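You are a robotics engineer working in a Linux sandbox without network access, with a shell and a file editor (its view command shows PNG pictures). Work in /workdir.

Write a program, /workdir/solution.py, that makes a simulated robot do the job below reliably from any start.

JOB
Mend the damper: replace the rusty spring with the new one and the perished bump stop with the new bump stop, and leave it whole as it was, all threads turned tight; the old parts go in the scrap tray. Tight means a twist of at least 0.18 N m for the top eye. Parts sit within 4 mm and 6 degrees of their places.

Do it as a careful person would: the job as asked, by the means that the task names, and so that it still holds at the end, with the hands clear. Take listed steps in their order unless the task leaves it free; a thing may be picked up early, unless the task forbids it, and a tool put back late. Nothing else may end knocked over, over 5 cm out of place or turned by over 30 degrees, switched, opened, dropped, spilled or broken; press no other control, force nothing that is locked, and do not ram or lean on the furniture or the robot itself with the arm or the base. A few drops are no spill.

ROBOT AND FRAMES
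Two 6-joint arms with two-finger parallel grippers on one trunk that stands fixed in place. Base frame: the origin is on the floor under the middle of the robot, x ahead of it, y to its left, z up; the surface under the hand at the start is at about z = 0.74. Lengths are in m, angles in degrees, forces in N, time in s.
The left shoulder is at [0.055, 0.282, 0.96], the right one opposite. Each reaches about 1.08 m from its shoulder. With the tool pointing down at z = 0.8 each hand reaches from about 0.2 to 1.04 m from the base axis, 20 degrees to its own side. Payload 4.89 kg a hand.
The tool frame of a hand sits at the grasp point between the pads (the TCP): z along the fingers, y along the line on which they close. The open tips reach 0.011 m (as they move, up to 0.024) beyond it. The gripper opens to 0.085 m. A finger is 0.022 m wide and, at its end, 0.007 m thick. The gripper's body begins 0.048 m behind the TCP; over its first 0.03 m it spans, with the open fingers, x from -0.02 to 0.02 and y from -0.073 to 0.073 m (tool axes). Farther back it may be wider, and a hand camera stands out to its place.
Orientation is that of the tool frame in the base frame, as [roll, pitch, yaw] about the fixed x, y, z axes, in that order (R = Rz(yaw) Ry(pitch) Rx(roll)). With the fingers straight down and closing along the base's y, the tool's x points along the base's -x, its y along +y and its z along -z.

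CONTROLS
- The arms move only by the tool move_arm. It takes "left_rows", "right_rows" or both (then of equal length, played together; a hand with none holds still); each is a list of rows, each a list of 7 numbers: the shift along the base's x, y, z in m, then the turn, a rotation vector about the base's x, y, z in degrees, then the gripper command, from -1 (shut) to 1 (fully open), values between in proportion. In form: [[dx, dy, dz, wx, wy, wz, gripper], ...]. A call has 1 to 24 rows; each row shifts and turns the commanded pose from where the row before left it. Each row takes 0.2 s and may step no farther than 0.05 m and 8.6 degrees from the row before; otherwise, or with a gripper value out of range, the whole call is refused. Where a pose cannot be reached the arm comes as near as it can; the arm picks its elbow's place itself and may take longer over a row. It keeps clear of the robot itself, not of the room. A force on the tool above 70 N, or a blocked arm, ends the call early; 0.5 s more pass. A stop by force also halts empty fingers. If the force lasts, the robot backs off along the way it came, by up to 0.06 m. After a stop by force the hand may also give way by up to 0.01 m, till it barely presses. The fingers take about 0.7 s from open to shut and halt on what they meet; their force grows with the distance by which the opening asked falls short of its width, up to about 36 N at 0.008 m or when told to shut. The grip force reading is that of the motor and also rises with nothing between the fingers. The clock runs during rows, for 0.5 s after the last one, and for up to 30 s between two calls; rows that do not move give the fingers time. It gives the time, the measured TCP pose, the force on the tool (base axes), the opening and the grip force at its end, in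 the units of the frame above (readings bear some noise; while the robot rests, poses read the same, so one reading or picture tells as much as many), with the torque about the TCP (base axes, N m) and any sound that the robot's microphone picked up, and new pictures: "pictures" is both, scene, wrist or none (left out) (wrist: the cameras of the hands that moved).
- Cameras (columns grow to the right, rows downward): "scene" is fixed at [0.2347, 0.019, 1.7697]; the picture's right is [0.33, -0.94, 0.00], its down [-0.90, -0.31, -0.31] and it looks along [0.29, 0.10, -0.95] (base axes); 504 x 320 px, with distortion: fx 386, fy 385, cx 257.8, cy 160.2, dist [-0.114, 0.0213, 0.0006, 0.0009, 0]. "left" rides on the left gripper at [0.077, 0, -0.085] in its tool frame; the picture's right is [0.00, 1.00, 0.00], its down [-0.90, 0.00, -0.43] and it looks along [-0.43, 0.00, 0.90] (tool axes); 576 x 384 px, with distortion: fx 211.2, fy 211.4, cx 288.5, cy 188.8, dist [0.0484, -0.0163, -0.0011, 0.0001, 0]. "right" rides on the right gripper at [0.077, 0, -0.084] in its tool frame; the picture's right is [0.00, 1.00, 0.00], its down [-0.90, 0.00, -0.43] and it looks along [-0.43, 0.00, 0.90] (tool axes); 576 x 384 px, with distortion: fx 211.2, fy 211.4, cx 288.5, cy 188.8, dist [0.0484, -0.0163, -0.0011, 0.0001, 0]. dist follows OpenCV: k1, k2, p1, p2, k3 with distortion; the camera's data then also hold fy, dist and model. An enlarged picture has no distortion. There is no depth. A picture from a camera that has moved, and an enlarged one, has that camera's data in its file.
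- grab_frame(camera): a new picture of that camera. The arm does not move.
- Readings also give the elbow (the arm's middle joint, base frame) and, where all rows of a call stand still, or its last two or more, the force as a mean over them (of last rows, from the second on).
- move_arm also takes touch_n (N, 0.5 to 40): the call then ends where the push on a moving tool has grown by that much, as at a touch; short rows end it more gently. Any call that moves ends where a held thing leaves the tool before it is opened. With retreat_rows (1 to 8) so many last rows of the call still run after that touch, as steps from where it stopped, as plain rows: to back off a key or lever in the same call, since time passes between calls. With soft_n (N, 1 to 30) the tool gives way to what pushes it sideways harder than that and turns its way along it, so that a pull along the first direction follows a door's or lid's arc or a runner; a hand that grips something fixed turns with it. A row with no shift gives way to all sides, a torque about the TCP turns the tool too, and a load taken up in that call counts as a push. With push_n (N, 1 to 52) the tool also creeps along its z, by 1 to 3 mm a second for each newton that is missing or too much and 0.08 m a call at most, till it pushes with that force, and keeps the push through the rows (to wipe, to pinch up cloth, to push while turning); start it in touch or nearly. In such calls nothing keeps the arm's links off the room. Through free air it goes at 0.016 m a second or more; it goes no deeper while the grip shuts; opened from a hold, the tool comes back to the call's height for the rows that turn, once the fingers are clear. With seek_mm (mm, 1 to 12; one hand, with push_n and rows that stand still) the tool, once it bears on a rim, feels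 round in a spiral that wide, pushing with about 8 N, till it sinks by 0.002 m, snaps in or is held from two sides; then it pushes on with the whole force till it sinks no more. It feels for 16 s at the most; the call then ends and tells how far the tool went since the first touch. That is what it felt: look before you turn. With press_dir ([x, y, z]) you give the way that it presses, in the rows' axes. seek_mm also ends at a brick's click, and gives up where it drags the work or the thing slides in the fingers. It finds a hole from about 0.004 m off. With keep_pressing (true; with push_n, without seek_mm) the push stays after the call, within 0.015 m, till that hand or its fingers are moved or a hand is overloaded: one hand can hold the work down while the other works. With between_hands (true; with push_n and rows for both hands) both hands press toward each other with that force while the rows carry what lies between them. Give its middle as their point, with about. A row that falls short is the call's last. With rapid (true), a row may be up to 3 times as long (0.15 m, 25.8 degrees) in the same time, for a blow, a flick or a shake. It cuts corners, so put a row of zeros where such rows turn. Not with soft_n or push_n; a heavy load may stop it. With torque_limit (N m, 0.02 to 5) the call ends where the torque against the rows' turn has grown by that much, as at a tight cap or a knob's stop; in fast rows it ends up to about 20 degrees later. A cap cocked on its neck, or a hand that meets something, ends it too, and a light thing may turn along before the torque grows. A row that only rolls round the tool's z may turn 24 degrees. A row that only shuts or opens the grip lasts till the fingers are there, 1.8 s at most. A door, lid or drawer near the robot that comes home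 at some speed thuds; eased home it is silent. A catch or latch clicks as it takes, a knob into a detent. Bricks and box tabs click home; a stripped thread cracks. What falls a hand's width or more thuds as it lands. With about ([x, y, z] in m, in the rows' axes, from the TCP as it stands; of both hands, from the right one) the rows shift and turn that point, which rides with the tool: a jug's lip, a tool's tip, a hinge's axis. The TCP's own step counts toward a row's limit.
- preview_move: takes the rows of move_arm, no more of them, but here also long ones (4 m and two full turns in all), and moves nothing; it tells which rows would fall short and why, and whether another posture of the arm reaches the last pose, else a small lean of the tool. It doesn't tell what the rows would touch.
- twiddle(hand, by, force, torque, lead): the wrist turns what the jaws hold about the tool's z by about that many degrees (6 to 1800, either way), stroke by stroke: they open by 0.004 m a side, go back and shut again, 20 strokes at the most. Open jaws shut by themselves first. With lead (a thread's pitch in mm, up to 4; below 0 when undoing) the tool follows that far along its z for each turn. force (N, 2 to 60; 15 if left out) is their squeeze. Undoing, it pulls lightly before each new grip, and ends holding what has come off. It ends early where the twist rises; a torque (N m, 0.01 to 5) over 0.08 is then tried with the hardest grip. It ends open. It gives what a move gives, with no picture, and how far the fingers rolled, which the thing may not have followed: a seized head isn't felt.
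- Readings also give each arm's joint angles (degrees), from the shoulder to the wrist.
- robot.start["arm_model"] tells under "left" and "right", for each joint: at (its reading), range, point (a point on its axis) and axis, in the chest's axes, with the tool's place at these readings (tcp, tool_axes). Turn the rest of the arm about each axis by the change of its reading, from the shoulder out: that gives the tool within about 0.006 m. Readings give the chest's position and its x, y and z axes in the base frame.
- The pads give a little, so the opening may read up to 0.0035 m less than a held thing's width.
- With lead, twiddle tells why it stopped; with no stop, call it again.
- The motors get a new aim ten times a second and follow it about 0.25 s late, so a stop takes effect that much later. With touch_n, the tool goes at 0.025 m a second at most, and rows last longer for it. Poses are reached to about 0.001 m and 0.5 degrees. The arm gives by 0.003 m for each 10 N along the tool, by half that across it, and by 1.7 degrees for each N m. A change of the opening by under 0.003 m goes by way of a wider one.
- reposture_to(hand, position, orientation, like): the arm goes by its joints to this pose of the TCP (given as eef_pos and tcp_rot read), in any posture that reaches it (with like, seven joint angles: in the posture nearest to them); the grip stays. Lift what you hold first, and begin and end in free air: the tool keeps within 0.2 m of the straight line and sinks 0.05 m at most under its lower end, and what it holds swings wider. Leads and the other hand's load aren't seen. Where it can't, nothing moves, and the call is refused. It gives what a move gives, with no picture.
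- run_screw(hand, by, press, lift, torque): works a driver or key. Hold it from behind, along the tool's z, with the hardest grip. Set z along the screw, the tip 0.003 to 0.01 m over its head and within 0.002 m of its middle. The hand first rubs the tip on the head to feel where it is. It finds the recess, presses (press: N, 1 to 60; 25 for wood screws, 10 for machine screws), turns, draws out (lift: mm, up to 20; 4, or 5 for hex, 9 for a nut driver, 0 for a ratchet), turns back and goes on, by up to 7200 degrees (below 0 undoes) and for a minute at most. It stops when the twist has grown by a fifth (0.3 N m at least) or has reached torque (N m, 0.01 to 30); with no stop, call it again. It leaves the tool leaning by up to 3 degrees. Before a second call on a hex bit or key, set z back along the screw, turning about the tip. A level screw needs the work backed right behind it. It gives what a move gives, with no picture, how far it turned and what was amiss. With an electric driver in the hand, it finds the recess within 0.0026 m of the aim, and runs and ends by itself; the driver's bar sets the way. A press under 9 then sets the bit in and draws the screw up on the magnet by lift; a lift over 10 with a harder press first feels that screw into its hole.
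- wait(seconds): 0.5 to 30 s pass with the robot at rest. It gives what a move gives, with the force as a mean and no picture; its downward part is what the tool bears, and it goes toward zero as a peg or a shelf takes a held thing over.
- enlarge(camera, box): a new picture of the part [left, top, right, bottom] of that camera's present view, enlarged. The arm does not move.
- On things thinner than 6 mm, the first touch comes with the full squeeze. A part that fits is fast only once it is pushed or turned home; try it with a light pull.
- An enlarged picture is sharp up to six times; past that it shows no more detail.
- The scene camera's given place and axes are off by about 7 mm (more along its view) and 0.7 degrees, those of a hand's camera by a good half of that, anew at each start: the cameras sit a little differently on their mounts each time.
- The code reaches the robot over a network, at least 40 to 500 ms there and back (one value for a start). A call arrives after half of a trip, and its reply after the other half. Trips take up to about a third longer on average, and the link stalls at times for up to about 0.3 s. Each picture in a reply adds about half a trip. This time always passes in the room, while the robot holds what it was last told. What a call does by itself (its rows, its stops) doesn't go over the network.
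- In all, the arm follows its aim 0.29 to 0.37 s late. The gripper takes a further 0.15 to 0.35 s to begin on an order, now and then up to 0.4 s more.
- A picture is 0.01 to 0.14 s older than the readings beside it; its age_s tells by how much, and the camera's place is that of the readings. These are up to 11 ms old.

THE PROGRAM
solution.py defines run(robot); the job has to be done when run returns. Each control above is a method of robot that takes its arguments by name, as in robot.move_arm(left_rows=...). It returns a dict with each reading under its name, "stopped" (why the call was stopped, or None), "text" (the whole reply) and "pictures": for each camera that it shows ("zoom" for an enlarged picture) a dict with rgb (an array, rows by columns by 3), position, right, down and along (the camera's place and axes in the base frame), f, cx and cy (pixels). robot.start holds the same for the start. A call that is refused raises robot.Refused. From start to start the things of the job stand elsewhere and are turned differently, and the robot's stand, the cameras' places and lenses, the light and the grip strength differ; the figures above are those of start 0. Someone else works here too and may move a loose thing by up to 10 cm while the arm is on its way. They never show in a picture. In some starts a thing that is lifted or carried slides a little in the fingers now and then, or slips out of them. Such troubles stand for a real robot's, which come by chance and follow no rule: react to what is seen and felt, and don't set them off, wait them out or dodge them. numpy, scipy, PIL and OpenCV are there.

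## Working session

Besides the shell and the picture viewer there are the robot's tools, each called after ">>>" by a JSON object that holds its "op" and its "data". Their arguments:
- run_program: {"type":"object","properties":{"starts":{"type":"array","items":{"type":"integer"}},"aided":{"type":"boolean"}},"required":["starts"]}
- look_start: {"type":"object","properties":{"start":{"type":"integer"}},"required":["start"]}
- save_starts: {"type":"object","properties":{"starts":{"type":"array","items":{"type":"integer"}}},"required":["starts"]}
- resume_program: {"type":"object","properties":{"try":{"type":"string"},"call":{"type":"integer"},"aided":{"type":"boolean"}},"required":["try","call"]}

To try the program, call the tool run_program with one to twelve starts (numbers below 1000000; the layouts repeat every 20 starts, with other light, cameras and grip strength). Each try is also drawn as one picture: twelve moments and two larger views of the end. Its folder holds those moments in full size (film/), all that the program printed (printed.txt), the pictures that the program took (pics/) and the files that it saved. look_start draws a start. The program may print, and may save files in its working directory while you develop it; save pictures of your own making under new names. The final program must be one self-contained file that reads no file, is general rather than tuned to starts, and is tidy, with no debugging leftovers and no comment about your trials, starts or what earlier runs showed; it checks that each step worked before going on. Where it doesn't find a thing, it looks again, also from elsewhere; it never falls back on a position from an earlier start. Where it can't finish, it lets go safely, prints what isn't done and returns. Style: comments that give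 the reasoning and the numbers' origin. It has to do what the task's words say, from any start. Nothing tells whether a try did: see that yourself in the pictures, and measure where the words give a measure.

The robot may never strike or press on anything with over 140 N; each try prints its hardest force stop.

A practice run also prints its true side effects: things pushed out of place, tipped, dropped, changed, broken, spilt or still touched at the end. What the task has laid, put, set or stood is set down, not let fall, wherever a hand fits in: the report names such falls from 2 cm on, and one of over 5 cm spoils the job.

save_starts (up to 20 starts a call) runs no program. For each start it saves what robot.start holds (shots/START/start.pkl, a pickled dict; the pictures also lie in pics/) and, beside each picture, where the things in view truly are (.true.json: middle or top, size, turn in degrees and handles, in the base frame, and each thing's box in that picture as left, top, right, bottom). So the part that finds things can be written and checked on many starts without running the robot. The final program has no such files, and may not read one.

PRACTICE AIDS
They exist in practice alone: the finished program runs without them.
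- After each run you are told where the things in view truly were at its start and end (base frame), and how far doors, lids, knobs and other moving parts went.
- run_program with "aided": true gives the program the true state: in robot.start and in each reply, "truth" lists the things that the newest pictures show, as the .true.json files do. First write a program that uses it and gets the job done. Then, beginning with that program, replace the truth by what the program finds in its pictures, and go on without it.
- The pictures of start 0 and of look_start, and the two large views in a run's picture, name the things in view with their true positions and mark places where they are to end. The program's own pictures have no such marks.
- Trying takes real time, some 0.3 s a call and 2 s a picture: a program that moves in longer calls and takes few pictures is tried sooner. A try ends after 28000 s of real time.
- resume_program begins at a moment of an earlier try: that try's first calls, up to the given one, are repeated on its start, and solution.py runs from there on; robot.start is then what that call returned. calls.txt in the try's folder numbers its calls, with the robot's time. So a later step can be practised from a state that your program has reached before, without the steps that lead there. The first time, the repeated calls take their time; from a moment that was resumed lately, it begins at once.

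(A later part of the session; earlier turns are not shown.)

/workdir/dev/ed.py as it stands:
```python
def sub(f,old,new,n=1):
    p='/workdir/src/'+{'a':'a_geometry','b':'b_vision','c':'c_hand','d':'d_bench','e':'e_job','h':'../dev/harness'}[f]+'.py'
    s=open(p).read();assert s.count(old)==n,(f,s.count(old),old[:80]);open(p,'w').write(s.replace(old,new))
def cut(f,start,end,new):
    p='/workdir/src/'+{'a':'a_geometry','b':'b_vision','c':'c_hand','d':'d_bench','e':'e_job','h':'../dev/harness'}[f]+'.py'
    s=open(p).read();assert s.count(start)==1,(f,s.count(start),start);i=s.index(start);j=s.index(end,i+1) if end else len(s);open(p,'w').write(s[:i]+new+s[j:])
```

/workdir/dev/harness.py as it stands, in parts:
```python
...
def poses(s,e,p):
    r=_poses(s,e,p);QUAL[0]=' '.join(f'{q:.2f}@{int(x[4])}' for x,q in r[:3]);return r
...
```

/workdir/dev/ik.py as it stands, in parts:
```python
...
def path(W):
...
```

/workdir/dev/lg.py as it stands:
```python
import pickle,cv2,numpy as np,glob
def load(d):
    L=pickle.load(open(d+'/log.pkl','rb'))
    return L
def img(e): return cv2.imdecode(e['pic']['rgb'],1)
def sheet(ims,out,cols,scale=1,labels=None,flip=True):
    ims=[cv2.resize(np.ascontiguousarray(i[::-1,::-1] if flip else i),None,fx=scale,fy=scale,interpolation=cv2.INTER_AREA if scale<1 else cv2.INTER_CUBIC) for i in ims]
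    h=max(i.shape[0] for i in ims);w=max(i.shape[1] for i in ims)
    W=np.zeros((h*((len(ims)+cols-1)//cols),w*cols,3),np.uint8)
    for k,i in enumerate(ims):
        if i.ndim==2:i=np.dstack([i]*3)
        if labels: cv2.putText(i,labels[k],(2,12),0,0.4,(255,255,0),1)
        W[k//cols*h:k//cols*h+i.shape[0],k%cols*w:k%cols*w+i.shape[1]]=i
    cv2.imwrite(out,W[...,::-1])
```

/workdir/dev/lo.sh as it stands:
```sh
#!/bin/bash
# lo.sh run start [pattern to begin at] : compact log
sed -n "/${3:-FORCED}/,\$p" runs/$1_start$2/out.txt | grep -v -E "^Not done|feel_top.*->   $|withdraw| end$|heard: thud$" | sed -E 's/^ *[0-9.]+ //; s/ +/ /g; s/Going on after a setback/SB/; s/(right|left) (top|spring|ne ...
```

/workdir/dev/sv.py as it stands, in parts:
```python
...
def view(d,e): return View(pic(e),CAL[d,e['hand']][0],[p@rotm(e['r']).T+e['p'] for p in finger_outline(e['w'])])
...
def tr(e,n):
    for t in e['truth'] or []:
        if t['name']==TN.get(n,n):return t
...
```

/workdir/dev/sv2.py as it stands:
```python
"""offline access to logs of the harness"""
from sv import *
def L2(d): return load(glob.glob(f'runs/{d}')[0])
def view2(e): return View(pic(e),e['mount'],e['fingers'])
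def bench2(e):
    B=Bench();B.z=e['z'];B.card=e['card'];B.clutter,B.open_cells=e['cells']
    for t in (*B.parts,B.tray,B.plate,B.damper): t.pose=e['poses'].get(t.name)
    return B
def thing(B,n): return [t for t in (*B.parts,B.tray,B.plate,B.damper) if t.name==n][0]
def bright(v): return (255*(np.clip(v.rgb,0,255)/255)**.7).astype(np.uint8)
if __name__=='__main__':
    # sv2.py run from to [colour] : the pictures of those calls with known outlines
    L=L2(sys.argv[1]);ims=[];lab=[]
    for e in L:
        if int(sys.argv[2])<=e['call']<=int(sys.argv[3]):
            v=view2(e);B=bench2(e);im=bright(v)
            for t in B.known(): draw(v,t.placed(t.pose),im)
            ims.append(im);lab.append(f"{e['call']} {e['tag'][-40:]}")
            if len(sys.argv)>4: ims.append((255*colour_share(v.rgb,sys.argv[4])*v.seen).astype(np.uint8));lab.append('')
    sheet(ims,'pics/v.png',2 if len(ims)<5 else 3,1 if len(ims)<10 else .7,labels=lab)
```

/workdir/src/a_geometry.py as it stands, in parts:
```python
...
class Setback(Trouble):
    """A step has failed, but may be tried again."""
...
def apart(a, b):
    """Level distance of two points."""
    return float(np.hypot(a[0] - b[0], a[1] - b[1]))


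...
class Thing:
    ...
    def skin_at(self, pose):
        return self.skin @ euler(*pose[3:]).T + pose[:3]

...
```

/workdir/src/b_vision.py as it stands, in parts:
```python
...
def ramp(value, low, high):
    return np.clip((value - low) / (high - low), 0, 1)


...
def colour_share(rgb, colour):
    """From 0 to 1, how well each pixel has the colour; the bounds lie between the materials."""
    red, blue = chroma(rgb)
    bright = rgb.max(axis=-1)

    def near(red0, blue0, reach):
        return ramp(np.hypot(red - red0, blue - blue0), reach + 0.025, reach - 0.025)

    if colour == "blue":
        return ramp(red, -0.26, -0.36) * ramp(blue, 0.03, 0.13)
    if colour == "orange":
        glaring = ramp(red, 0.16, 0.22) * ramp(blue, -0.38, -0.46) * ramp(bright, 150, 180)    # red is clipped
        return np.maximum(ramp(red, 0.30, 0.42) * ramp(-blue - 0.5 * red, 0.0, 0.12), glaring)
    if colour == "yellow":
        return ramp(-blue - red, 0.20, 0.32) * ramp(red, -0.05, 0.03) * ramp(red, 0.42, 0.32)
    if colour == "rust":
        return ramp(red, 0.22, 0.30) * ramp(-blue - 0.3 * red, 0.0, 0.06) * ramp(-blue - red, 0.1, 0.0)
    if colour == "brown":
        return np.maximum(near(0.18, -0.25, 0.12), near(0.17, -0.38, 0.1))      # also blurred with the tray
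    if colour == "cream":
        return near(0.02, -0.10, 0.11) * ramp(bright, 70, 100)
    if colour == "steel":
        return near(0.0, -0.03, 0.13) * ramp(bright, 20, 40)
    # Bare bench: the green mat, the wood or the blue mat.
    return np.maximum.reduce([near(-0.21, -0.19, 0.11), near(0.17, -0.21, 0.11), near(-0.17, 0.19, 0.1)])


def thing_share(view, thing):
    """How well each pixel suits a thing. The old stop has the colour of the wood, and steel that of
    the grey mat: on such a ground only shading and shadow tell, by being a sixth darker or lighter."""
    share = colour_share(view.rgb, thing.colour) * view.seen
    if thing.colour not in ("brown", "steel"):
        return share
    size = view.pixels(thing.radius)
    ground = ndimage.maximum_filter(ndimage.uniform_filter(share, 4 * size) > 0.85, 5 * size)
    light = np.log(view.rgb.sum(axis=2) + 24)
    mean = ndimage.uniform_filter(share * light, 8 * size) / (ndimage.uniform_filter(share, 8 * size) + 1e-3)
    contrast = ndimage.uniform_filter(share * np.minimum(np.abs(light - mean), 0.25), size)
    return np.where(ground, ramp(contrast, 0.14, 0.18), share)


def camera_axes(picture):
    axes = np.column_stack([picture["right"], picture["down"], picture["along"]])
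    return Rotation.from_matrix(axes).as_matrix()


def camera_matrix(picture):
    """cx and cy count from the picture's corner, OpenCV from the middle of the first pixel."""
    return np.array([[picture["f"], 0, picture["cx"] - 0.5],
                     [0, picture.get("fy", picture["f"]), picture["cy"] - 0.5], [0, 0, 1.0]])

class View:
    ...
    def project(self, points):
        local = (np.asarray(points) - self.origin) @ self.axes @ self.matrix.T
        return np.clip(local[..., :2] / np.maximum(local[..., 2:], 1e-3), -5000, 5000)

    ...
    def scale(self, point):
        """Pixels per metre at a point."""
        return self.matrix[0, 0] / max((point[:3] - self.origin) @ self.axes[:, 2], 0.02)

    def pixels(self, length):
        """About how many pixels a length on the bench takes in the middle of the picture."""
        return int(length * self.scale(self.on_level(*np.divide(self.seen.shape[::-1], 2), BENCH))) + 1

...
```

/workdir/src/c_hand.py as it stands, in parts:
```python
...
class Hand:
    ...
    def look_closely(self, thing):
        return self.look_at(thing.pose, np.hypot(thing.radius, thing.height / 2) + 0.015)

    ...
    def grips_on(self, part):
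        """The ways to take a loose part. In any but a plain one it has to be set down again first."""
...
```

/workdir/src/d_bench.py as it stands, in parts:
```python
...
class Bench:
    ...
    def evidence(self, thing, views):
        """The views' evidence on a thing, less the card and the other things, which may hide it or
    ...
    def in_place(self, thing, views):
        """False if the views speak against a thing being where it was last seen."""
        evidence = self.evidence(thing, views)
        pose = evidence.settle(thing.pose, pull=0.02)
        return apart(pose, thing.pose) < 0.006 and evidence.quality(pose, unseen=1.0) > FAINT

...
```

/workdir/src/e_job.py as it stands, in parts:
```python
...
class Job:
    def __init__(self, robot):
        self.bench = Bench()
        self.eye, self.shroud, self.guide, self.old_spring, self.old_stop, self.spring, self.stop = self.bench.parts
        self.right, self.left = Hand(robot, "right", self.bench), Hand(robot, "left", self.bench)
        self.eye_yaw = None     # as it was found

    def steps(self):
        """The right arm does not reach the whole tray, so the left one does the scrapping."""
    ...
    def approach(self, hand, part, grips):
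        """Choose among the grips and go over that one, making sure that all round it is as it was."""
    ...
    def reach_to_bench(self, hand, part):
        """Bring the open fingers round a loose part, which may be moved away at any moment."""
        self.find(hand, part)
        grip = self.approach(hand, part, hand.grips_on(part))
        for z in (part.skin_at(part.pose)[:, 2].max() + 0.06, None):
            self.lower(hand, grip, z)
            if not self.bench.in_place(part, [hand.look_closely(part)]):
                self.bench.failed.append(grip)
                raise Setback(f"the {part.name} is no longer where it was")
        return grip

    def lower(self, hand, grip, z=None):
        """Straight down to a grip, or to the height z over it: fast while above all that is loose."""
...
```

```bash
cd /workdir; cat > /tmp/p.py <<'E'
import sys;sys.path.insert(0,'dev')
from ed import *
sub('b','''    if colour == "orange":
''','''    if colour == "dull blue":
        return ramp(blue, -0.13, -0.07)
    if colour == "orange":
''')
cut('b','def thing_share(view, thing):','def camera_axes','''def thing_share(view, thing):
    """How well each pixel suits a thing."""
    share = colour_share(view.rgb, thing.colour) * view.seen
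    size = view.pixels(thing.radius)

    def is_ground(colour):
        return ndimage.maximum_filter(ndimage.uniform_filter(colour, 4 * size) > 0.85, 5 * size)

    if thing.colour == "blue":
        # Where the glossy shroud mirrors the wood it is nearly grey, which counts for almost half.
        dull = colour_share(view.rgb, "dull blue") * view.seen
        return np.where(is_ground(dull), share, np.maximum(share, 0.45 * dull))
    if thing.colour in ("brown", "steel"):
        # The old stop has the colour of the wood, and steel that of the grey mat. On such a ground
        # only shading and shadow tell, by being a sixth darker or lighter.
        light = np.log(view.rgb.sum(axis=2) + 24)
        mean = ndimage.uniform_filter(share * light, 8 * size) / (ndimage.uniform_filter(share, 8 * size) + 1e-3)
        contrast = ndimage.uniform_filter(share * np.minimum(np.abs(light - mean), 0.25), size)
        return np.where(is_ground(share), ramp(contrast, 0.14, 0.18), share)
    return share


''')
sub('e','''        grip = self.approach(hand, part, hand.grips_on(part))
        for z in (part.skin_at(part.pose)[:, 2].max() + 0.06, None):
            self.lower(hand, grip, z)
            if not self.bench.in_place(part, [hand.look_closely(part)]):
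                self.bench.failed.append(grip)
                raise Setback(f"the {part.name} is no longer where it was")
''','''        grip = self.approach(hand, part, hand.grips_on(part))
        # If it is found again where a picture has just missed it, a reflection has misled that picture.
        misled = self.missed_at is not None and apart(part.pose, self.missed_at) < 0.004
        for z in (part.skin_at(part.pose)[:, 2].max() + 0.06, None):
            self.lower(hand, grip, z)
            if not misled and not self.bench.in_place(part, [hand.look_closely(part)]):
                self.missed_at = part.pose
                raise Setback(f"the {part.name} is no longer where it was")
''')
sub('e','''        self.eye_yaw = None     # as it was found
''','''        self.eye_yaw = None     # as it was found
        self.missed_at = None   # the last place where a part seemed to be gone as the hand came down
''')
E
python /tmp/p.py; cat dev/ed.py; cat dev/sv.py | head -30; dev/lo.sh 031 112 "FORCED DROP rusty" | head -90
```

```text
def sub(f,old,new,n=1):
    p='/workdir/src/'+{'a':'a_geometry','b':'b_vision','c':'c_hand','d':'d_bench','e':'e_job','h':'../dev/harness'}[f]+'.py'
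    s=open(p).read();assert s.count(old)==n,(f,s.count(old),old[:80]);open(p,'w').write(s.replace(old,new))
def cut(f,start,end,new):
    p='/workdir/src/'+{'a':'a_geometry','b':'b_vision','c':'c_hand','d':'d_bench','e':'e_job','h':'../dev/harness'}[f]+'.py'
    s=open(p).read();assert s.count(start)==1,(f,s.count(start),start);i=s.index(start);j=s.index(end,i+1) if end else len(s);open(p,'w').write(s[:i]+new+s[j:])
"""offline access to the vision code"""
import sys,glob,pickle,time;sys.path.insert(0,'dev')
from lg import load,img,sheet
exec(''.join(open(f).read() for f in sorted(glob.glob('src/[a-e]_*.py'))))
RUNS=sorted(glob.glob('runs/01[345]*'))
def pic(e): p=dict(e['pic']);p['rgb']=img(e);return p
def rotm(r): return Rotation.from_euler('xyz',r,degrees=True).as_matrix()
try: CAL=pickle.load(open('dev/cal2.pkl','rb'))
except Exception: CAL={}
def view(d,e): return View(pic(e),CAL[d,e['hand']][0],[p@rotm(e['r']).T+e['p'] for p in finger_outline(e['w'])])
TN={'top eye':'top eye','shroud':'blue shroud','spring guide':'spring guide','rusty spring':'rusty spring','old bump stop':'perished bump stop','new spring':'new spring','new bump stop':'new bump stop','scrap tray':'scrap tray'}
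def tr(e,n):
    for t in e['truth'] or []:
        if t['name']==TN.get(n,n):return t
def draw(v,pieces,im=None,c=(255,0,255)):
    if im is None: im=(255*(np.clip(v.rgb,0,255)/255)**.7).astype(np.uint8)
    cs,_=cv2.findContours(v.outline(pieces).astype(np.uint8),cv2.RETR_LIST,1);cv2.drawContours(im,cs,-1,c,1);return im
#557 FORCED DROP rusty spring from [-9.1 -5.9] to [44.8 96.9] row 0 of 3 D [604.4 -65.3]
SB: the rusty spring was dropped.
#571 candidates rusty spring -> [[786, -5, 37, 90, 0]] true [0.774, -0.008, 0.769] 
#575 search left rusty spring -> True err [ 8.5 4.8 -11.6] rest [90. 0.] tilt 101 q 0.61@90 0.61@90 0.60@90 
#575 recover left rusty spring -> False 
#579 search left rusty spring -> True err [ 8.6 4.6 -11.6] rest [90. 0.] tilt 101 q 0.61@90 0.61@90 0.61@90 
SB: the left hand has no room for the rusty spring.
#581 > make_room left rusty spring
#581 > move right rusty spring True
#586 search right rusty spring -> True err [ -0.5 -0.1 -11.6] rest [90. 0.] tilt 101 q 0.64@90 0.64@90 0.60@90 
#587 choose right rusty spring -> G([753.8 -21. 769.4] y63 t0 o83 d0 p0) 
SB: the right hand met something 12 mm early.
#606 search right rusty spring -> True err [ -0.5 -0.5 -11.6] rest [90. 0.] tilt 101 q 0.65@90 0.65@90 0.65@90 
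#606 > move left new bump stop True
#611 confirm left new bump stop -> False err [ 0.4 -0.8 0.9] rest [90. 0.] tilt 0 q 0.00@0 -0.03@90 -0.03@90 
#615 candidates new bump stop -> [] true [0.743, -0.043, 0.75] 
#619 candidates new bump stop -> [] true [0.743, -0.043, 0.75] 
#623 candidates new bump stop -> [] true [0.743, -0.043, 0.75] 
#628 candidates new bump stop -> [] true [0.743, -0.043, 0.75] 
#633 candidates new bump stop -> [] true [0.743, -0.043, 0.75] 
#637 candidates new bump stop -> [] true [0.743, -0.043, 0.75] 
#642 candidates new bump stop -> [] true [0.743, -0.043, 0.75] 
#647 candidates new bump stop -> [] true [0.743, -0.043, 0.75] 
#652 candidates new bump stop -> [] true [0.743, -0.043, 0.75] 
#657 candidates new bump stop -> [] true [0.743, -0.043, 0.75] 
#662 candidates new bump stop -> [] true [0.743, -0.043, 0.75] 
#662 search left new bump stop -> False err [ 0.4 -0.8 0.9] rest [90. 0.] tilt 0 q 
Stopped: the new bump stop is not to be found.
```

```bash
cd /workdir; python dev/sv2.py 031_start112 600 611 orange; dev/lo.sh 031 112 | grep -n "bump stop" | head -20
```

```text
93:#606 > move left new bump stop True
94:#611 confirm left new bump stop -> False err [ 0.4 -0.8 0.9] rest [90. 0.] tilt 0 q 0.00@0 -0.03@90 -0.03@90 
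95:#615 candidates new bump stop -> [] true [0.743, -0.043, 0.75] 
96:#619 candidates new bump stop -> [] true [0.743, -0.043, 0.75] 
97:#623 candidates new bump stop -> [] true [0.743, -0.043, 0.75] 
98:#628 candidates new bump stop -> [] true [0.743, -0.043, 0.75] 
99:#633 candidates new bump stop -> [] true [0.743, -0.043, 0.75] 
100:#637 candidates new bump stop -> [] true [0.743, -0.043, 0.75] 
101:#642 candidates new bump stop -> [] true [0.743, -0.043, 0.75] 
102:#647 candidates new bump stop -> [] true [0.743, -0.043, 0.75] 
103:#652 candidates new bump stop -> [] true [0.743, -0.043, 0.75] 
104:#657 candidates new bump stop -> [] true [0.743, -0.043, 0.75] 
105:#662 candidates new bump stop -> [] true [0.743, -0.043, 0.75] 
106:#662 search left new bump stop -> False err [ 0.4 -0.8 0.9] rest [90. 0.] tilt 0 q 
107:Stopped: the new bump stop is not to be found.
```

View /workdir/pics/v.png

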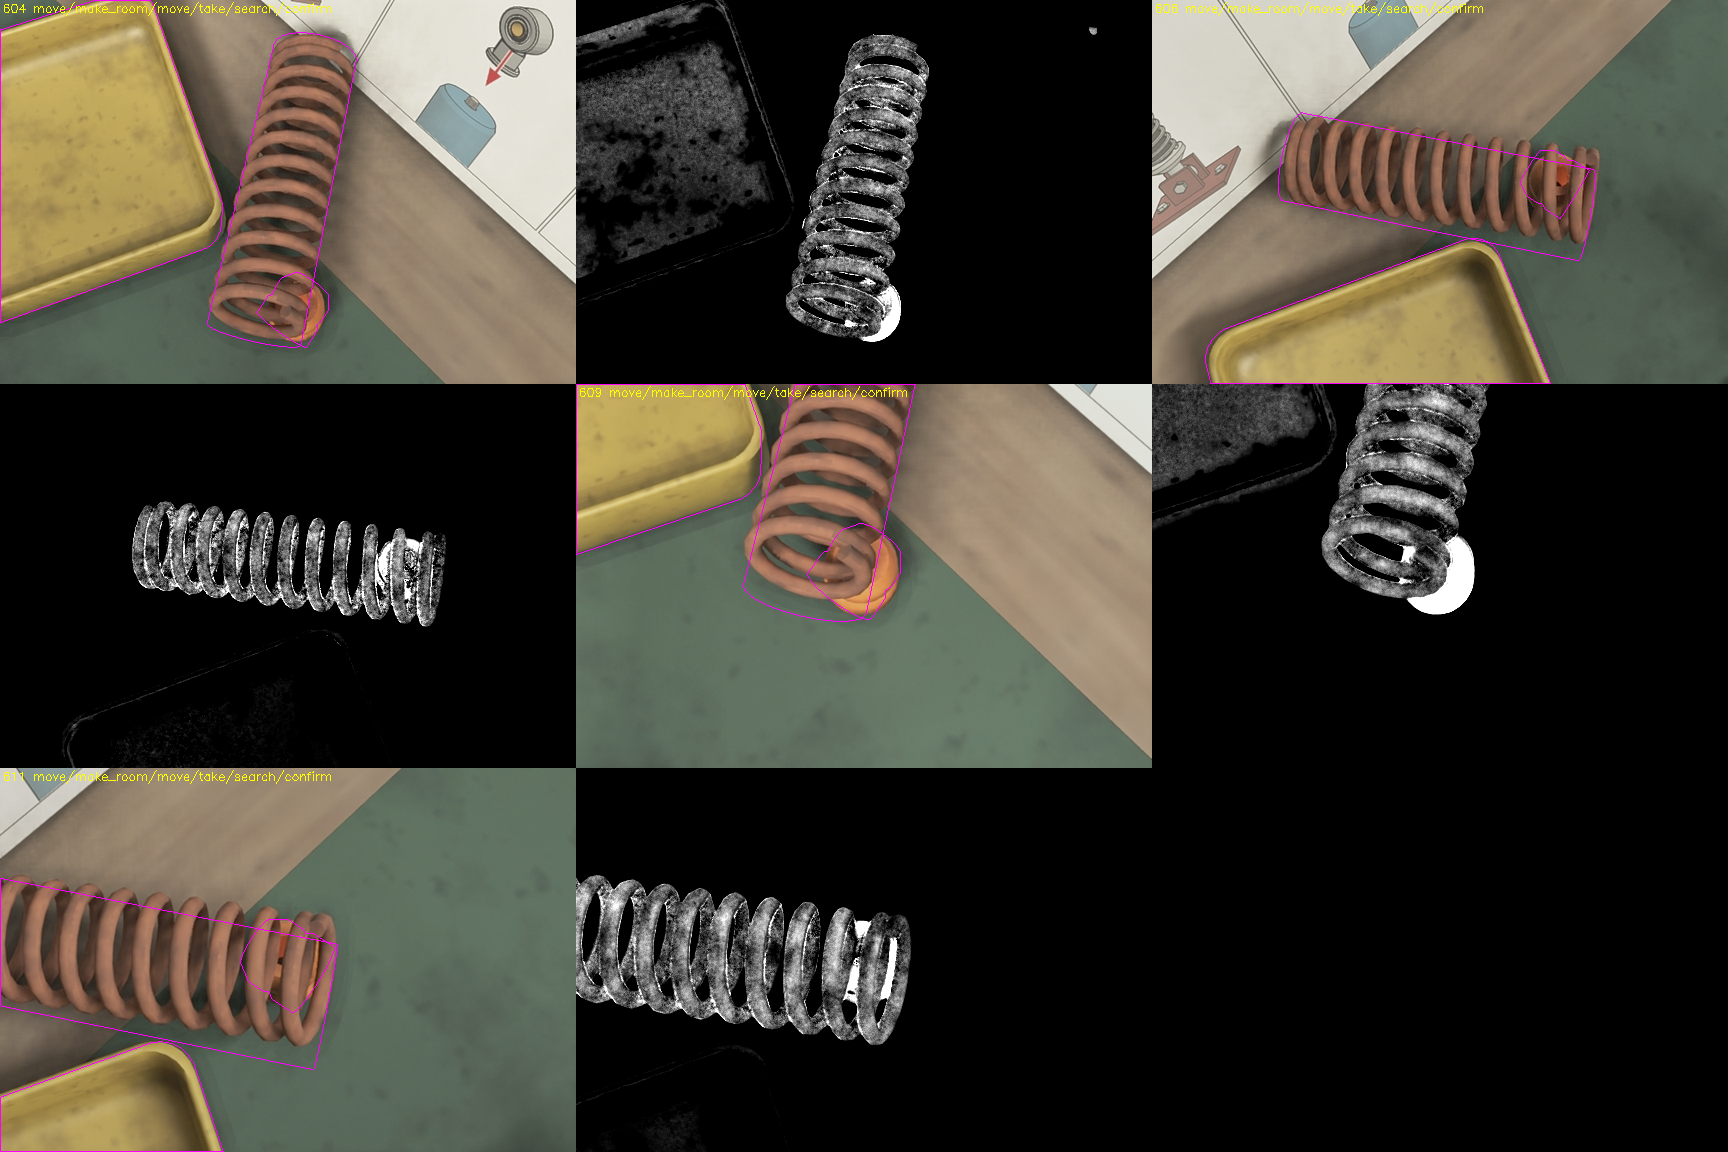

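```bash
cd /workdir; dev/lo.sh 031 105 | head -60; echo; dev/lo.sh 031 119 "FORCED DROP rusty" | grep -v "search" | head -70
```

```text
#120 FORCED DROP top eye from [-0.7 0.5] to [ -79.8 -166.2] row 1 of 5 D [655.7 -15.7]
SB: the top eye was dropped.
#133 candidates top eye -> [[685, -346, 102, 0, 0]] true [0.834, -0.005, 0.756] 
#137 confirm right top eye -> False err [-149.2 -340.6 4.8] rest [0. 0.] tilt 117 yaw 60.4 q 0.28@0 0.28@0 0.21@86 
#141 candidates top eye -> [[790, -461, 51, 0, 0], [656, -502, 195, 0, 0], [802, -348, -4, 94, 90]] true [0.834, -0.005, 0.756] 
#145 confirm right top eye -> False err [ -43.9 -455.7 4.8] rest [0. 0.] tilt 117 yaw 9.5 q 0.12@94 0.11@0 
#149 confirm right top eye -> False err [-178. -497.2 4.8] rest [0. 0.] tilt 117 yaw -27.3 q 0.07@0 0.07@0 0.07@86 
#153 confirm right top eye -> False err [ -32. -343. -5.7] rest [94. 90.] tilt 117 yaw -46.3 q 
#157 candidates top eye -> [[197, -320, 108, 0, 0]] true [0.834, -0.005, 0.756] 
#161 confirm right top eye -> False err [-637.4 -314.9 4.8] rest [0. 0.] tilt 117 yaw 66.1 q 0.26@94 0.26@94 0.23@0 
#165 candidates top eye -> [] true [0.834, -0.005, 0.756] 
#169 candidates top eye -> [[256, 58, 16, 0, 0]] true [0.834, -0.005, 0.756] 
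#173 confirm right top eye -> False err [-578.5 62.5 4.8] rest [0. 0.] tilt 117 yaw -26.0 q 0.00@0 0.00@0 -0.03@86 
#177 candidates top eye -> [[834, -677, 80, 0, 0], [617, -703, 35, 0, 0]] true [0.834, -0.005, 0.756] 
#181 confirm right top eye -> False err [ 0.4 -672.2 4.8] rest [0. 0.] tilt 117 yaw 37.7 q 0.35@0 0.35@0 0.29@86 
#185 confirm right top eye -> False err [-217.4 -698.2 4.8] rest [0. 0.] tilt 117 yaw -7.5 q 0.28@0 0.26@94 0.26@86 
#189 candidates top eye -> [[272, -423, 263, 86, 0], [232, -498, 273, 86, 0]] true [0.834, -0.005, 0.756] 
#193 confirm right top eye -> False err [-562. -417.8 -3.2] rest [86. 0.] tilt 117 yaw 41.3 q 0.01@0 0.00@0 -0.02@94 
#197 confirm right top eye -> False err [-601.6 -493.2 -3.2] rest [86. 0.] tilt 117 yaw 51.3 q 0.18@86 0.18@86 0.17@0 
#202 candidates top eye -> [[674, 366, 72, 0, 0]] true [0.834, -0.005, 0.756] 
#206 confirm right top eye -> False err [-160. 371.5 4.8] rest [0. 0.] tilt 117 yaw 29.9 q 0.42@0 0.40@0 0.32@86 
#210 candidates top eye -> [[230, 425, 45, 0, 0]] true [0.834, -0.005, 0.756] 
#214 confirm right top eye -> False err [-604.1 430.3 4.8] rest [0. 0.] tilt 117 yaw 2.9 q 0.35@86 0.35@86 0.35@94 
#218 candidates top eye -> [[766, 490, 119, 0, 0]] true [0.834, -0.005, 0.756] 
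#222 search right top eye -> True err [-63.7 481.1 -3.2] rest [86. 0.] tilt 117 yaw 62.4 q 0.47@86 0.47@86 0.45@0
#222 recover right top eye -> False
#226 search right top eye -> True err [-62.9 479.5 -3.2] rest [86. 0.] tilt 117 yaw 61.8 q 0.46@86 0.45@86 0.42@94 
SB: the right hand has no room for the top eye.
#228 > make_room right top eye
#228 > move left top eye True
#232 confirm left top eye -> False err [-62.9 479.5 -3.2] rest [86. 0.] tilt 117 yaw 61.8 q 0.41@0 0.41@0 0.39@86 
#236 candidates top eye -> [[687, 604, -88, 86, 0], [677, 374, 82, 0, 0], [771, 487, 41, 0, 0], [742, 390, 89, 0, 0]] true [0.834, -0.005, 0.756] 
#240 confirm left top eye -> False err [-147. 609.3 -3.2] rest [86. 0.] tilt 117 yaw 49.6 q 0.06@0 0.05@0 0.02@94 
#244 confirm left top eye -> False err [-157.1 378.5 4.8] rest [0. 0.] tilt 117 yaw 40.4 q 0.40@0 0.37@0 0.30@86 
#248 search left top eye -> True err [-66.3 488.8 4.8] rest [0. 0.] tilt 117 yaw 1.7 q 0.45@0 0.45@0 0.44@86
#248 > drag left top eye
#252 search left top eye -> True err [-63.3 481.4 -3.2] rest [86. 0.] tilt 117 yaw 63.0 q 0.45@86 0.44@0 0.43@0 
#253 choose left top eye -> G([765.9 475.7 790.2] y-90 t0 o0 d0 p1) 
#263 drag left top eye -> err [-63.3 481.4 -3.2] rest [86. 0.] tilt 117 yaw 63.0 
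#267 confirm right top eye -> False err [-63.3 481.4 -3.2] rest [86. 0.] tilt 117 yaw 63.0 q 0.45@86 0.45@86 0.43@0 
#271 candidates top eye -> [[771, 487, 37, 0, 0], [677, 374, 82, 0, 0], [742, 394, 91, 0, 0]] true [0.834, -0.005, 0.756] 
#275 search right top eye -> True err [-64.9 489.8 4.8] rest [0. 0.] tilt 117 yaw 0.5 q 0.45@0 0.44@0 0.44@86 
SB: the right hand has no room for the top eye.
#277 > make_room right top eye
#277 > move left top eye True
#281 search left top eye -> True err [-63.1 480.4 -3.2] rest [86. 0.] tilt 117 yaw 62.2 q 0.46@86 0.42@94 0.42@0 
#281 > drag left top eye
#285 confirm left top eye -> False err [-63.1 480.4 -3.2] rest [86. 0.] tilt 117 yaw 62.2 q 0.42@0 0.41@0 0.40@86 
#289 candidates top eye -> [[772, 490, 43, 0, 0], [678, 375, 83, 0, 0], [745, 389, 106, 0, 0]] true [0.834, -0.005, 0.756] 
#293 search left top eye -> True err [-62.6 481. -3.2] rest [86. 0.] tilt 117 yaw 63.1 q 0.47@86 0.43@0 0.43@94 
#294 choose left top eye -> G([768.7 475.6 790.2] y-75 t0 o0 d0 p1) 
#304 drag left top eye -> err [-62.6 481. -3.2] rest [86. 0.] tilt 117 yaw 63.1 
#308 confirm right top eye -> False err [-62.6 481. -3.2] rest [86. 0.] tilt 117 yaw 63.1 q 0.44@86 0.44@86 0.43@0 
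#312 candidates top eye -> [[677, 373, 82, 0, 0], [761, 711, 68, 86, 0]] true [0.834, -0.005, 0.756] 
#316 confirm right top eye -> False err [-157.3 378. 4.8] rest [0. 0.] tilt 117 yaw 40.0 q 0.40@0 0.39@0 0.30@86 
#318 >> right hand out of reach, approached as far as the arm can: row 23 (row 23: joint 3 at its end (1 is at the shoulder); short by 0.016 m and 1.0
#320 >> right hand out of reach, approached as far as the arm can: row 1 (row 1: joint 3 at its end (1 is at the shoulder); short by 0.015 m and 1.0 d
SB: the right hand cannot reach [0.486, 0.356, 1.02].
#323 >> right hand out of reach, approached as far as the arm can: row 3 (row 3: joint 3 at its end (1 is at the shoulder); short by 0.015 m and 1.0 d
#324 >> right hand out of reach, approached as far as the arm can: row 1 (row 1: joint 3 at its end (1 is at the shoulder); short by 0.015 m and 1.0 d

#650 FORCED DROP rusty spring from [-11.1 -3.9] to [ 48. 133.6] row 1 of 4 D [605.1 -14. ]
SB: the rusty spring was dropped.
#665 candidates rusty spring -> [[734, 36, 129, 90, 0]] true [0.732, 0.038, 0.757] 
#669 recover left rusty spring -> False 
#674 choose left rusty spring -> G([717.6 56.3 769.3] y-52 t0 o57 d0 p1) 
#690 take left rusty spring -> w 0.0355 
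#691 choose left rusty spring -> G([589.5 133.2 773.3] y9 t0 o53 d0 p1) 
#705 > move left old bump stop
#717 take left old bump stop -> w 0.0218 
#719 FORCED DROP old bump stop from [0.5 0.9] to [-43.3 156.2] row 1 of 5 D [605.1 -14. ]
SB: the old bump stop was dropped.
#734 candidates old bump stop -> [[487, 10, 0, 0, 0], [667, 76, 0, 0, 0], [553, 91, 0, 0, 0]] true [0.665, 0.076, 0.75] 
#738 recover left old bump stop -> False 
SB: the left hand has no room for the old bump stop.
#744 > make_room left old bump stop
#744 > move right old bump stop True
#749 confirm right old bump stop -> False err [-179.7 -67.3 0.8] rest [90. 0.] tilt 180 q 0.00@0 -0.03@90 -0.03@90 
#753 candidates old bump stop -> [[666, 76, 269, 90, 0], [592, 241, 0, 0, 0]] true [0.665, 0.076, 0.75] 
#758 choose right old bump stop -> G([663.5 68.7 768.1] y108 t30 o53 d30 p1) 
SB: the right hand met something 15 mm early.
#775 > move left shroud True
#781 choose left shroud -> G([476.1 -13.7 795.9] y-45 t0 o66 d0 p1) 
#795 take left shroud -> w 0.0444 
#796 choose left shroud -> G([445.1 31. 795.9] y-90 t0 o62 d0 p1) 
SB: the left hand has no room for the old bump stop.
#816 > make_room left old bump stop
#816 > move right old bump stop True
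#821 > move left rusty spring True
#827 choose left rusty spring -> G([637.9 142.2 773.3] y9 t0 o47 d0 p1) 
#845 take left rusty spring -> w 0.0353 
#846 choose left rusty spring -> G([479. -81.8 769.3] y-105 t0 o43 d0 p1) 
SB: the left hand has no room for the old bump stop.
#868 > make_room left old bump stop
#868 > move right old bump stop True
#874 > drag left old bump stop
#879 choose left old bump stop -> G([659.4 82.3 783.8] y-45 t0 o0 d0 p1) 
#889 drag left old bump stop -> err [ 0. 0.2 -0.1] rest [0. 0.] tilt 180 
#894 choose left old bump stop -> G([661.7 72.2 765.8] y97 t0 o56 d0 p1) 
#910 take left old bump stop -> w 0.0212 
#911 choose left old bump stop -> G([674.3 150.2 769.8] y-81 t0 o52 d0 p1) 
#925 > move right new bump stop
#931 choose right new bump stop -> G([ 446. -143. 765.9] y75 t0 o44 d0 p1) 
#947 take right new bump stop -> w 0.0218 
#953 >> the right tool went since the first touch: [-0.0009, -0.0005, -0.0001] | stopped in row 3 (right hand): it sank and bears again, or is held fr
#954 thread_on right new bump stop 90 -> -0.0008 xy [-0.5 0.1] 
#959 feel_top right new bump stop 0.0070 -> 0.0003 
#959 > move right new spring
#964 choose right new spring -> G([ 575.5 -206.5 837.9] y-45 t0 o57 d0 p1) 
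#982 take right new spring -> w 0.0357 
#989 >> the right tool went since the first touch: [-0.0011, -0.0017, -0.0007]
#990 thread_on right new spring 90 -> -0.0001 xy [-0.4 -1.4] 
#998 feel_top right new spring 0.0070 -> 0.0003 
#998 > move right spring guide
#1003 choose right spring guide -> G([ 681. -104.4 770.9] y-15 t0 o58 d0 p1) 
#1021 take right spring guide -> w 0.0332 
#1026 thread_on right spring guide 90 -> -0.0000 xy [ 0.6 -0.2] 
#1033 feel_top right spring guide 0.0070 -> 0.0002 
#1033 > move right shroud
#1038 choose right shroud -> G([446.5 31.5 795.9] y-45 t0 o66 d0 p1) 
#1055 take right shroud -> w 0.0437 
#1061 thread_on right shroud 90 -> 0.0003 xy [-0.4 0.6] 
#1069 feel_top right shroud 0.0070 -> 0.0005 
#1069 > move right top eye
#1074 choose right top eye -> G([ 680.1 -207.1 769.9] y-89 t0 o45 d0 p1) 
#1090 take right top eye -> w 0.0177 
#1096 thread_on right top eye 113.2857 0 -> 0.0058 xy [ 0.3 -2. ] 
#1150 turn_in right -66.7143 -> True yaw -66.4 T 0.12 z 0.9608 
#1160 tighten right -> True yaw -90.7 T 0.5 
#1168 feel_top right top eye 0.0070 -> -0.0001 
#1168 > check_tray 
```

```bash
cd /workdir; python dev/sv2.py 031_start105 162 165 steel
```

```text
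(no output)
```

View /workdir/pics/v.png

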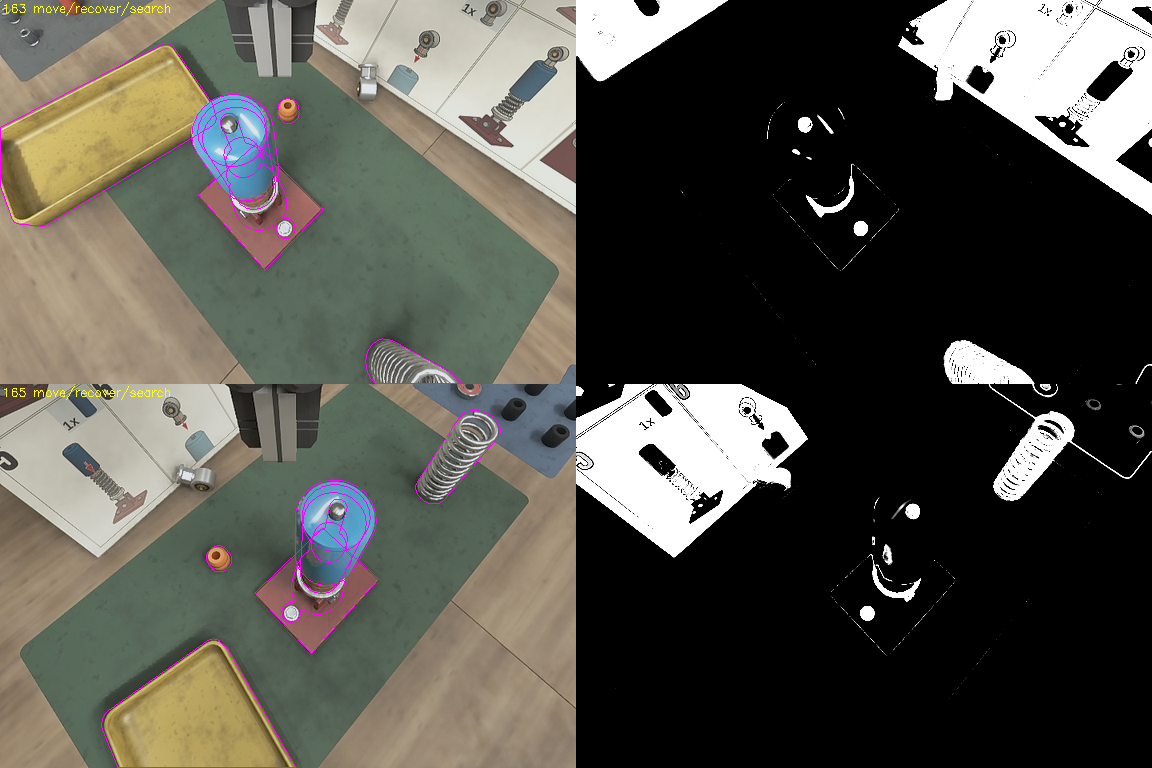

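```bash
cd /workdir; cat > /tmp/c2.py <<'E'
import sys;sys.path.insert(0,'dev')
from sv2 import *
n=0
for d in sorted(glob.glob('runs/03[01]*')+glob.glob('runs/024*')):
    L=L2(d[5:]);last=None
    for a,b in zip(L,L[1:]):
        if not(a['tag'].endswith('confirm') and b['tag']==a['tag'] and b['call']-a['call']<=3): continue
        for name in('rusty spring','new spring'):
            p=a['poses'].get(name);t=tr(b,name)
            if p is None or t is None or t['tilt']<20 or t['tilt']>160: continue
            v=view2(b);px=v.project(p[:3])
            if np.abs(px-[288,192]).max()>25 or v.scale(p)>2600 or apart(p,t['centre'])>.03: continue
            key=(name,tuple(t['centre']))
            if key==last: continue
            last=key
            B=bench2(a);T=thing(B,name);T.up=np.zeros(3);T.rests=((90,0),(79,0),(68,0))
            f=B.poses(B.evidence(T,[view2(a),v]),[T.pose])
            best={}
            for x,q in f: best.setdefault(int(x[4]),(round(q,2),((x[:3]-t['centre'])*1e3).round().tolist()))
            print(d[5:],a['call'],name[:3],'tilt',t['tilt'],{k:v for k,v in best.items() if k},flush=True)
E
timeout 550 python /tmp/c2.py
```

```text
024_start103 234 rus tilt 90 {90: (0.59, [0.0, 0.0, 0.0]), 79: (0.5, [-1.0, 1.0, 11.0]), 68: (0.4, [-3.0, 1.0, 21.0])}
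024_start104 221 rus tilt 90 {90: (0.61, [-0.0, 1.0, 0.0]), 79: (0.54, [-1.0, 2.0, 11.0]), 68: (0.46, [-3.0, 1.0, 21.0])}
024_start106 226 rus tilt 90 {90: (0.61, [1.0, 1.0, 0.0]), 79: (0.53, [0.0, 1.0, 11.0]), 68: (0.43, [-2.0, 2.0, 21.0])}
024_start108 206 rus tilt 90 {90: (0.57, [2.0, 1.0, 0.0]), 79: (0.48, [1.0, 2.0, 11.0]), 68: (0.41, [-1.0, 3.0, 21.0])}
024_start109 218 rus tilt 90 {90: (0.58, [2.0, -2.0, 0.0]), 79: (0.5, [2.0, -2.0, 11.0]), 68: (0.42, [-2.0, 0.0, 21.0])}
024_start111 226 rus tilt 90 {90: (0.57, [2.0, 1.0, 0.0]), 79: (0.48, [2.0, 2.0, 11.0]), 68: (0.4, [-1.0, 3.0, 21.0])}
024_start115 222 rus tilt 90 {90: (0.57, [2.0, -1.0, 0.0]), 79: (0.52, [2.0, -2.0, 11.0]), 68: (0.43, [-1.0, -1.0, 21.0])}
024_start117 197 rus tilt 90 {90: (0.58, [1.0, 0.0, 0.0]), 79: (0.51, [1.0, -0.0, 11.0]), 68: (0.44, [-2.0, 1.0, 21.0])}
030_start100 219 rus tilt 90 {90: (0.6, [0.0, -0.0, 0.0]), 79: (0.57, [-2.0, 0.0, 11.0]), 68: (0.53, [-4.0, -1.0, 21.0])}
030_start100 252 rus tilt 90 {90: (0.62, [-0.0, 0.0, 0.0]), 79: (0.55, [-2.0, 0.0, 11.0]), 68: (0.48, [-3.0, -1.0, 21.0])}
030_start100 490 new tilt 90 {90: (0.55, [-2.0, 1.0, 0.0]), 79: (0.52, [-5.0, 0.0, 11.0]), 68: (0.51, [-7.0, 1.0, 21.0])}
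030_start100 530 new tilt 90 {90: (0.5, [1.0, 1.0, 0.0]), 79: (0.48, [1.0, 0.0, 11.0]), 68: (0.45, [-2.0, 1.0, 21.0])}
030_start102 224 rus tilt 90 {90: (0.67, [1.0, -0.0, 0.0]), 79: (0.62, [-2.0, -1.0, 11.0]), 68: (0.53, [-3.0, -1.0, 21.0])}
030_start102 258 rus tilt 90 {90: (0.61, [2.0, 0.0, 0.0]), 79: (0.53, [0.0, 1.0, 11.0]), 68: (0.43, [-1.0, 2.0, 21.0])}
030_start102 594 new tilt 90 {90: (0.62, [-1.0, 1.0, 0.0]), 79: (0.59, [-2.0, 3.0, 11.0]), 68: (0.57, [-5.0, 1.0, 21.0])}
030_start102 632 new tilt 90 {90: (0.47, [1.0, 1.0, 0.0]), 79: (0.45, [1.0, -1.0, 11.0]), 68: (0.43, [-2.0, -1.0, 21.0])}
030_start107 218 rus tilt 90 {90: (0.63, [0.0, 1.0, 1.0]), 79: (0.59, [-1.0, 1.0, 12.0]), 68: (0.58, [-3.0, 1.0, 21.0])}
030_start107 250 rus tilt 90 {90: (0.66, [1.0, 0.0, 1.0]), 79: (0.56, [1.0, 1.0, 12.0]), 68: (0.47, [-1.0, 3.0, 21.0])}
030_start118 267 rus tilt 90 {90: (0.62, [1.0, -1.0, 0.0]), 79: (0.58, [-1.0, -2.0, 11.0]), 68: (0.54, [-2.0, -3.0, 21.0])}
030_start118 303 rus tilt 90 {90: (0.58, [1.0, -0.0, 0.0]), 79: (0.51, [1.0, -1.0, 11.0]), 68: (0.43, [-1.0, 1.0, 21.0])}
030_start119 225 rus tilt 75 {79: (0.65, [-0.0, -1.0, -4.0]), 68: (0.64, [-2.0, -0.0, 6.0]), 90: (0.61, [1.0, 1.0, -15.0])}
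030_start119 265 rus tilt 75 {79: (0.64, [0.0, 0.0, -4.0]), 68: (0.64, [-2.0, -1.0, 6.0]), 90: (0.6, [2.0, 1.0, -15.0])}
031_start112 573 rus tilt 101 {79: (0.74, [1.0, -0.0, -1.0]), 68: (0.61, [-0.0, -0.0, 9.0]), 90: (0.61, [8.0, 5.0, -12.0])}
031_start119 667 rus tilt 90 {90: (0.62, [-0.0, -1.0, 0.0]), 79: (0.58, [-1.0, -2.0, 11.0]), 68: (0.52, [-2.0, -2.0, 21.0])}
031_start119 703 rus tilt 90 {90: (0.59, [1.0, 0.0, 0.0]), 79: (0.51, [1.0, 1.0, 11.0]), 68: (0.4, [0.0, 3.0, 21.0])}
031_start119 860 rus tilt 90 {90: (0.66, [-1.0, 2.0, 0.0]), 79: (0.62, [-3.0, 2.0, 11.0]), 68: (0.6, [-5.0, 1.0, 21.0])}
031_start119 1209 rus tilt 100 {79: (0.58, [1.0, 1.0, 1.0]), 68: (0.53, [0.0, 1.0, 11.0]), 90: (0.51, [1.0, 2.0, -10.0])}
```

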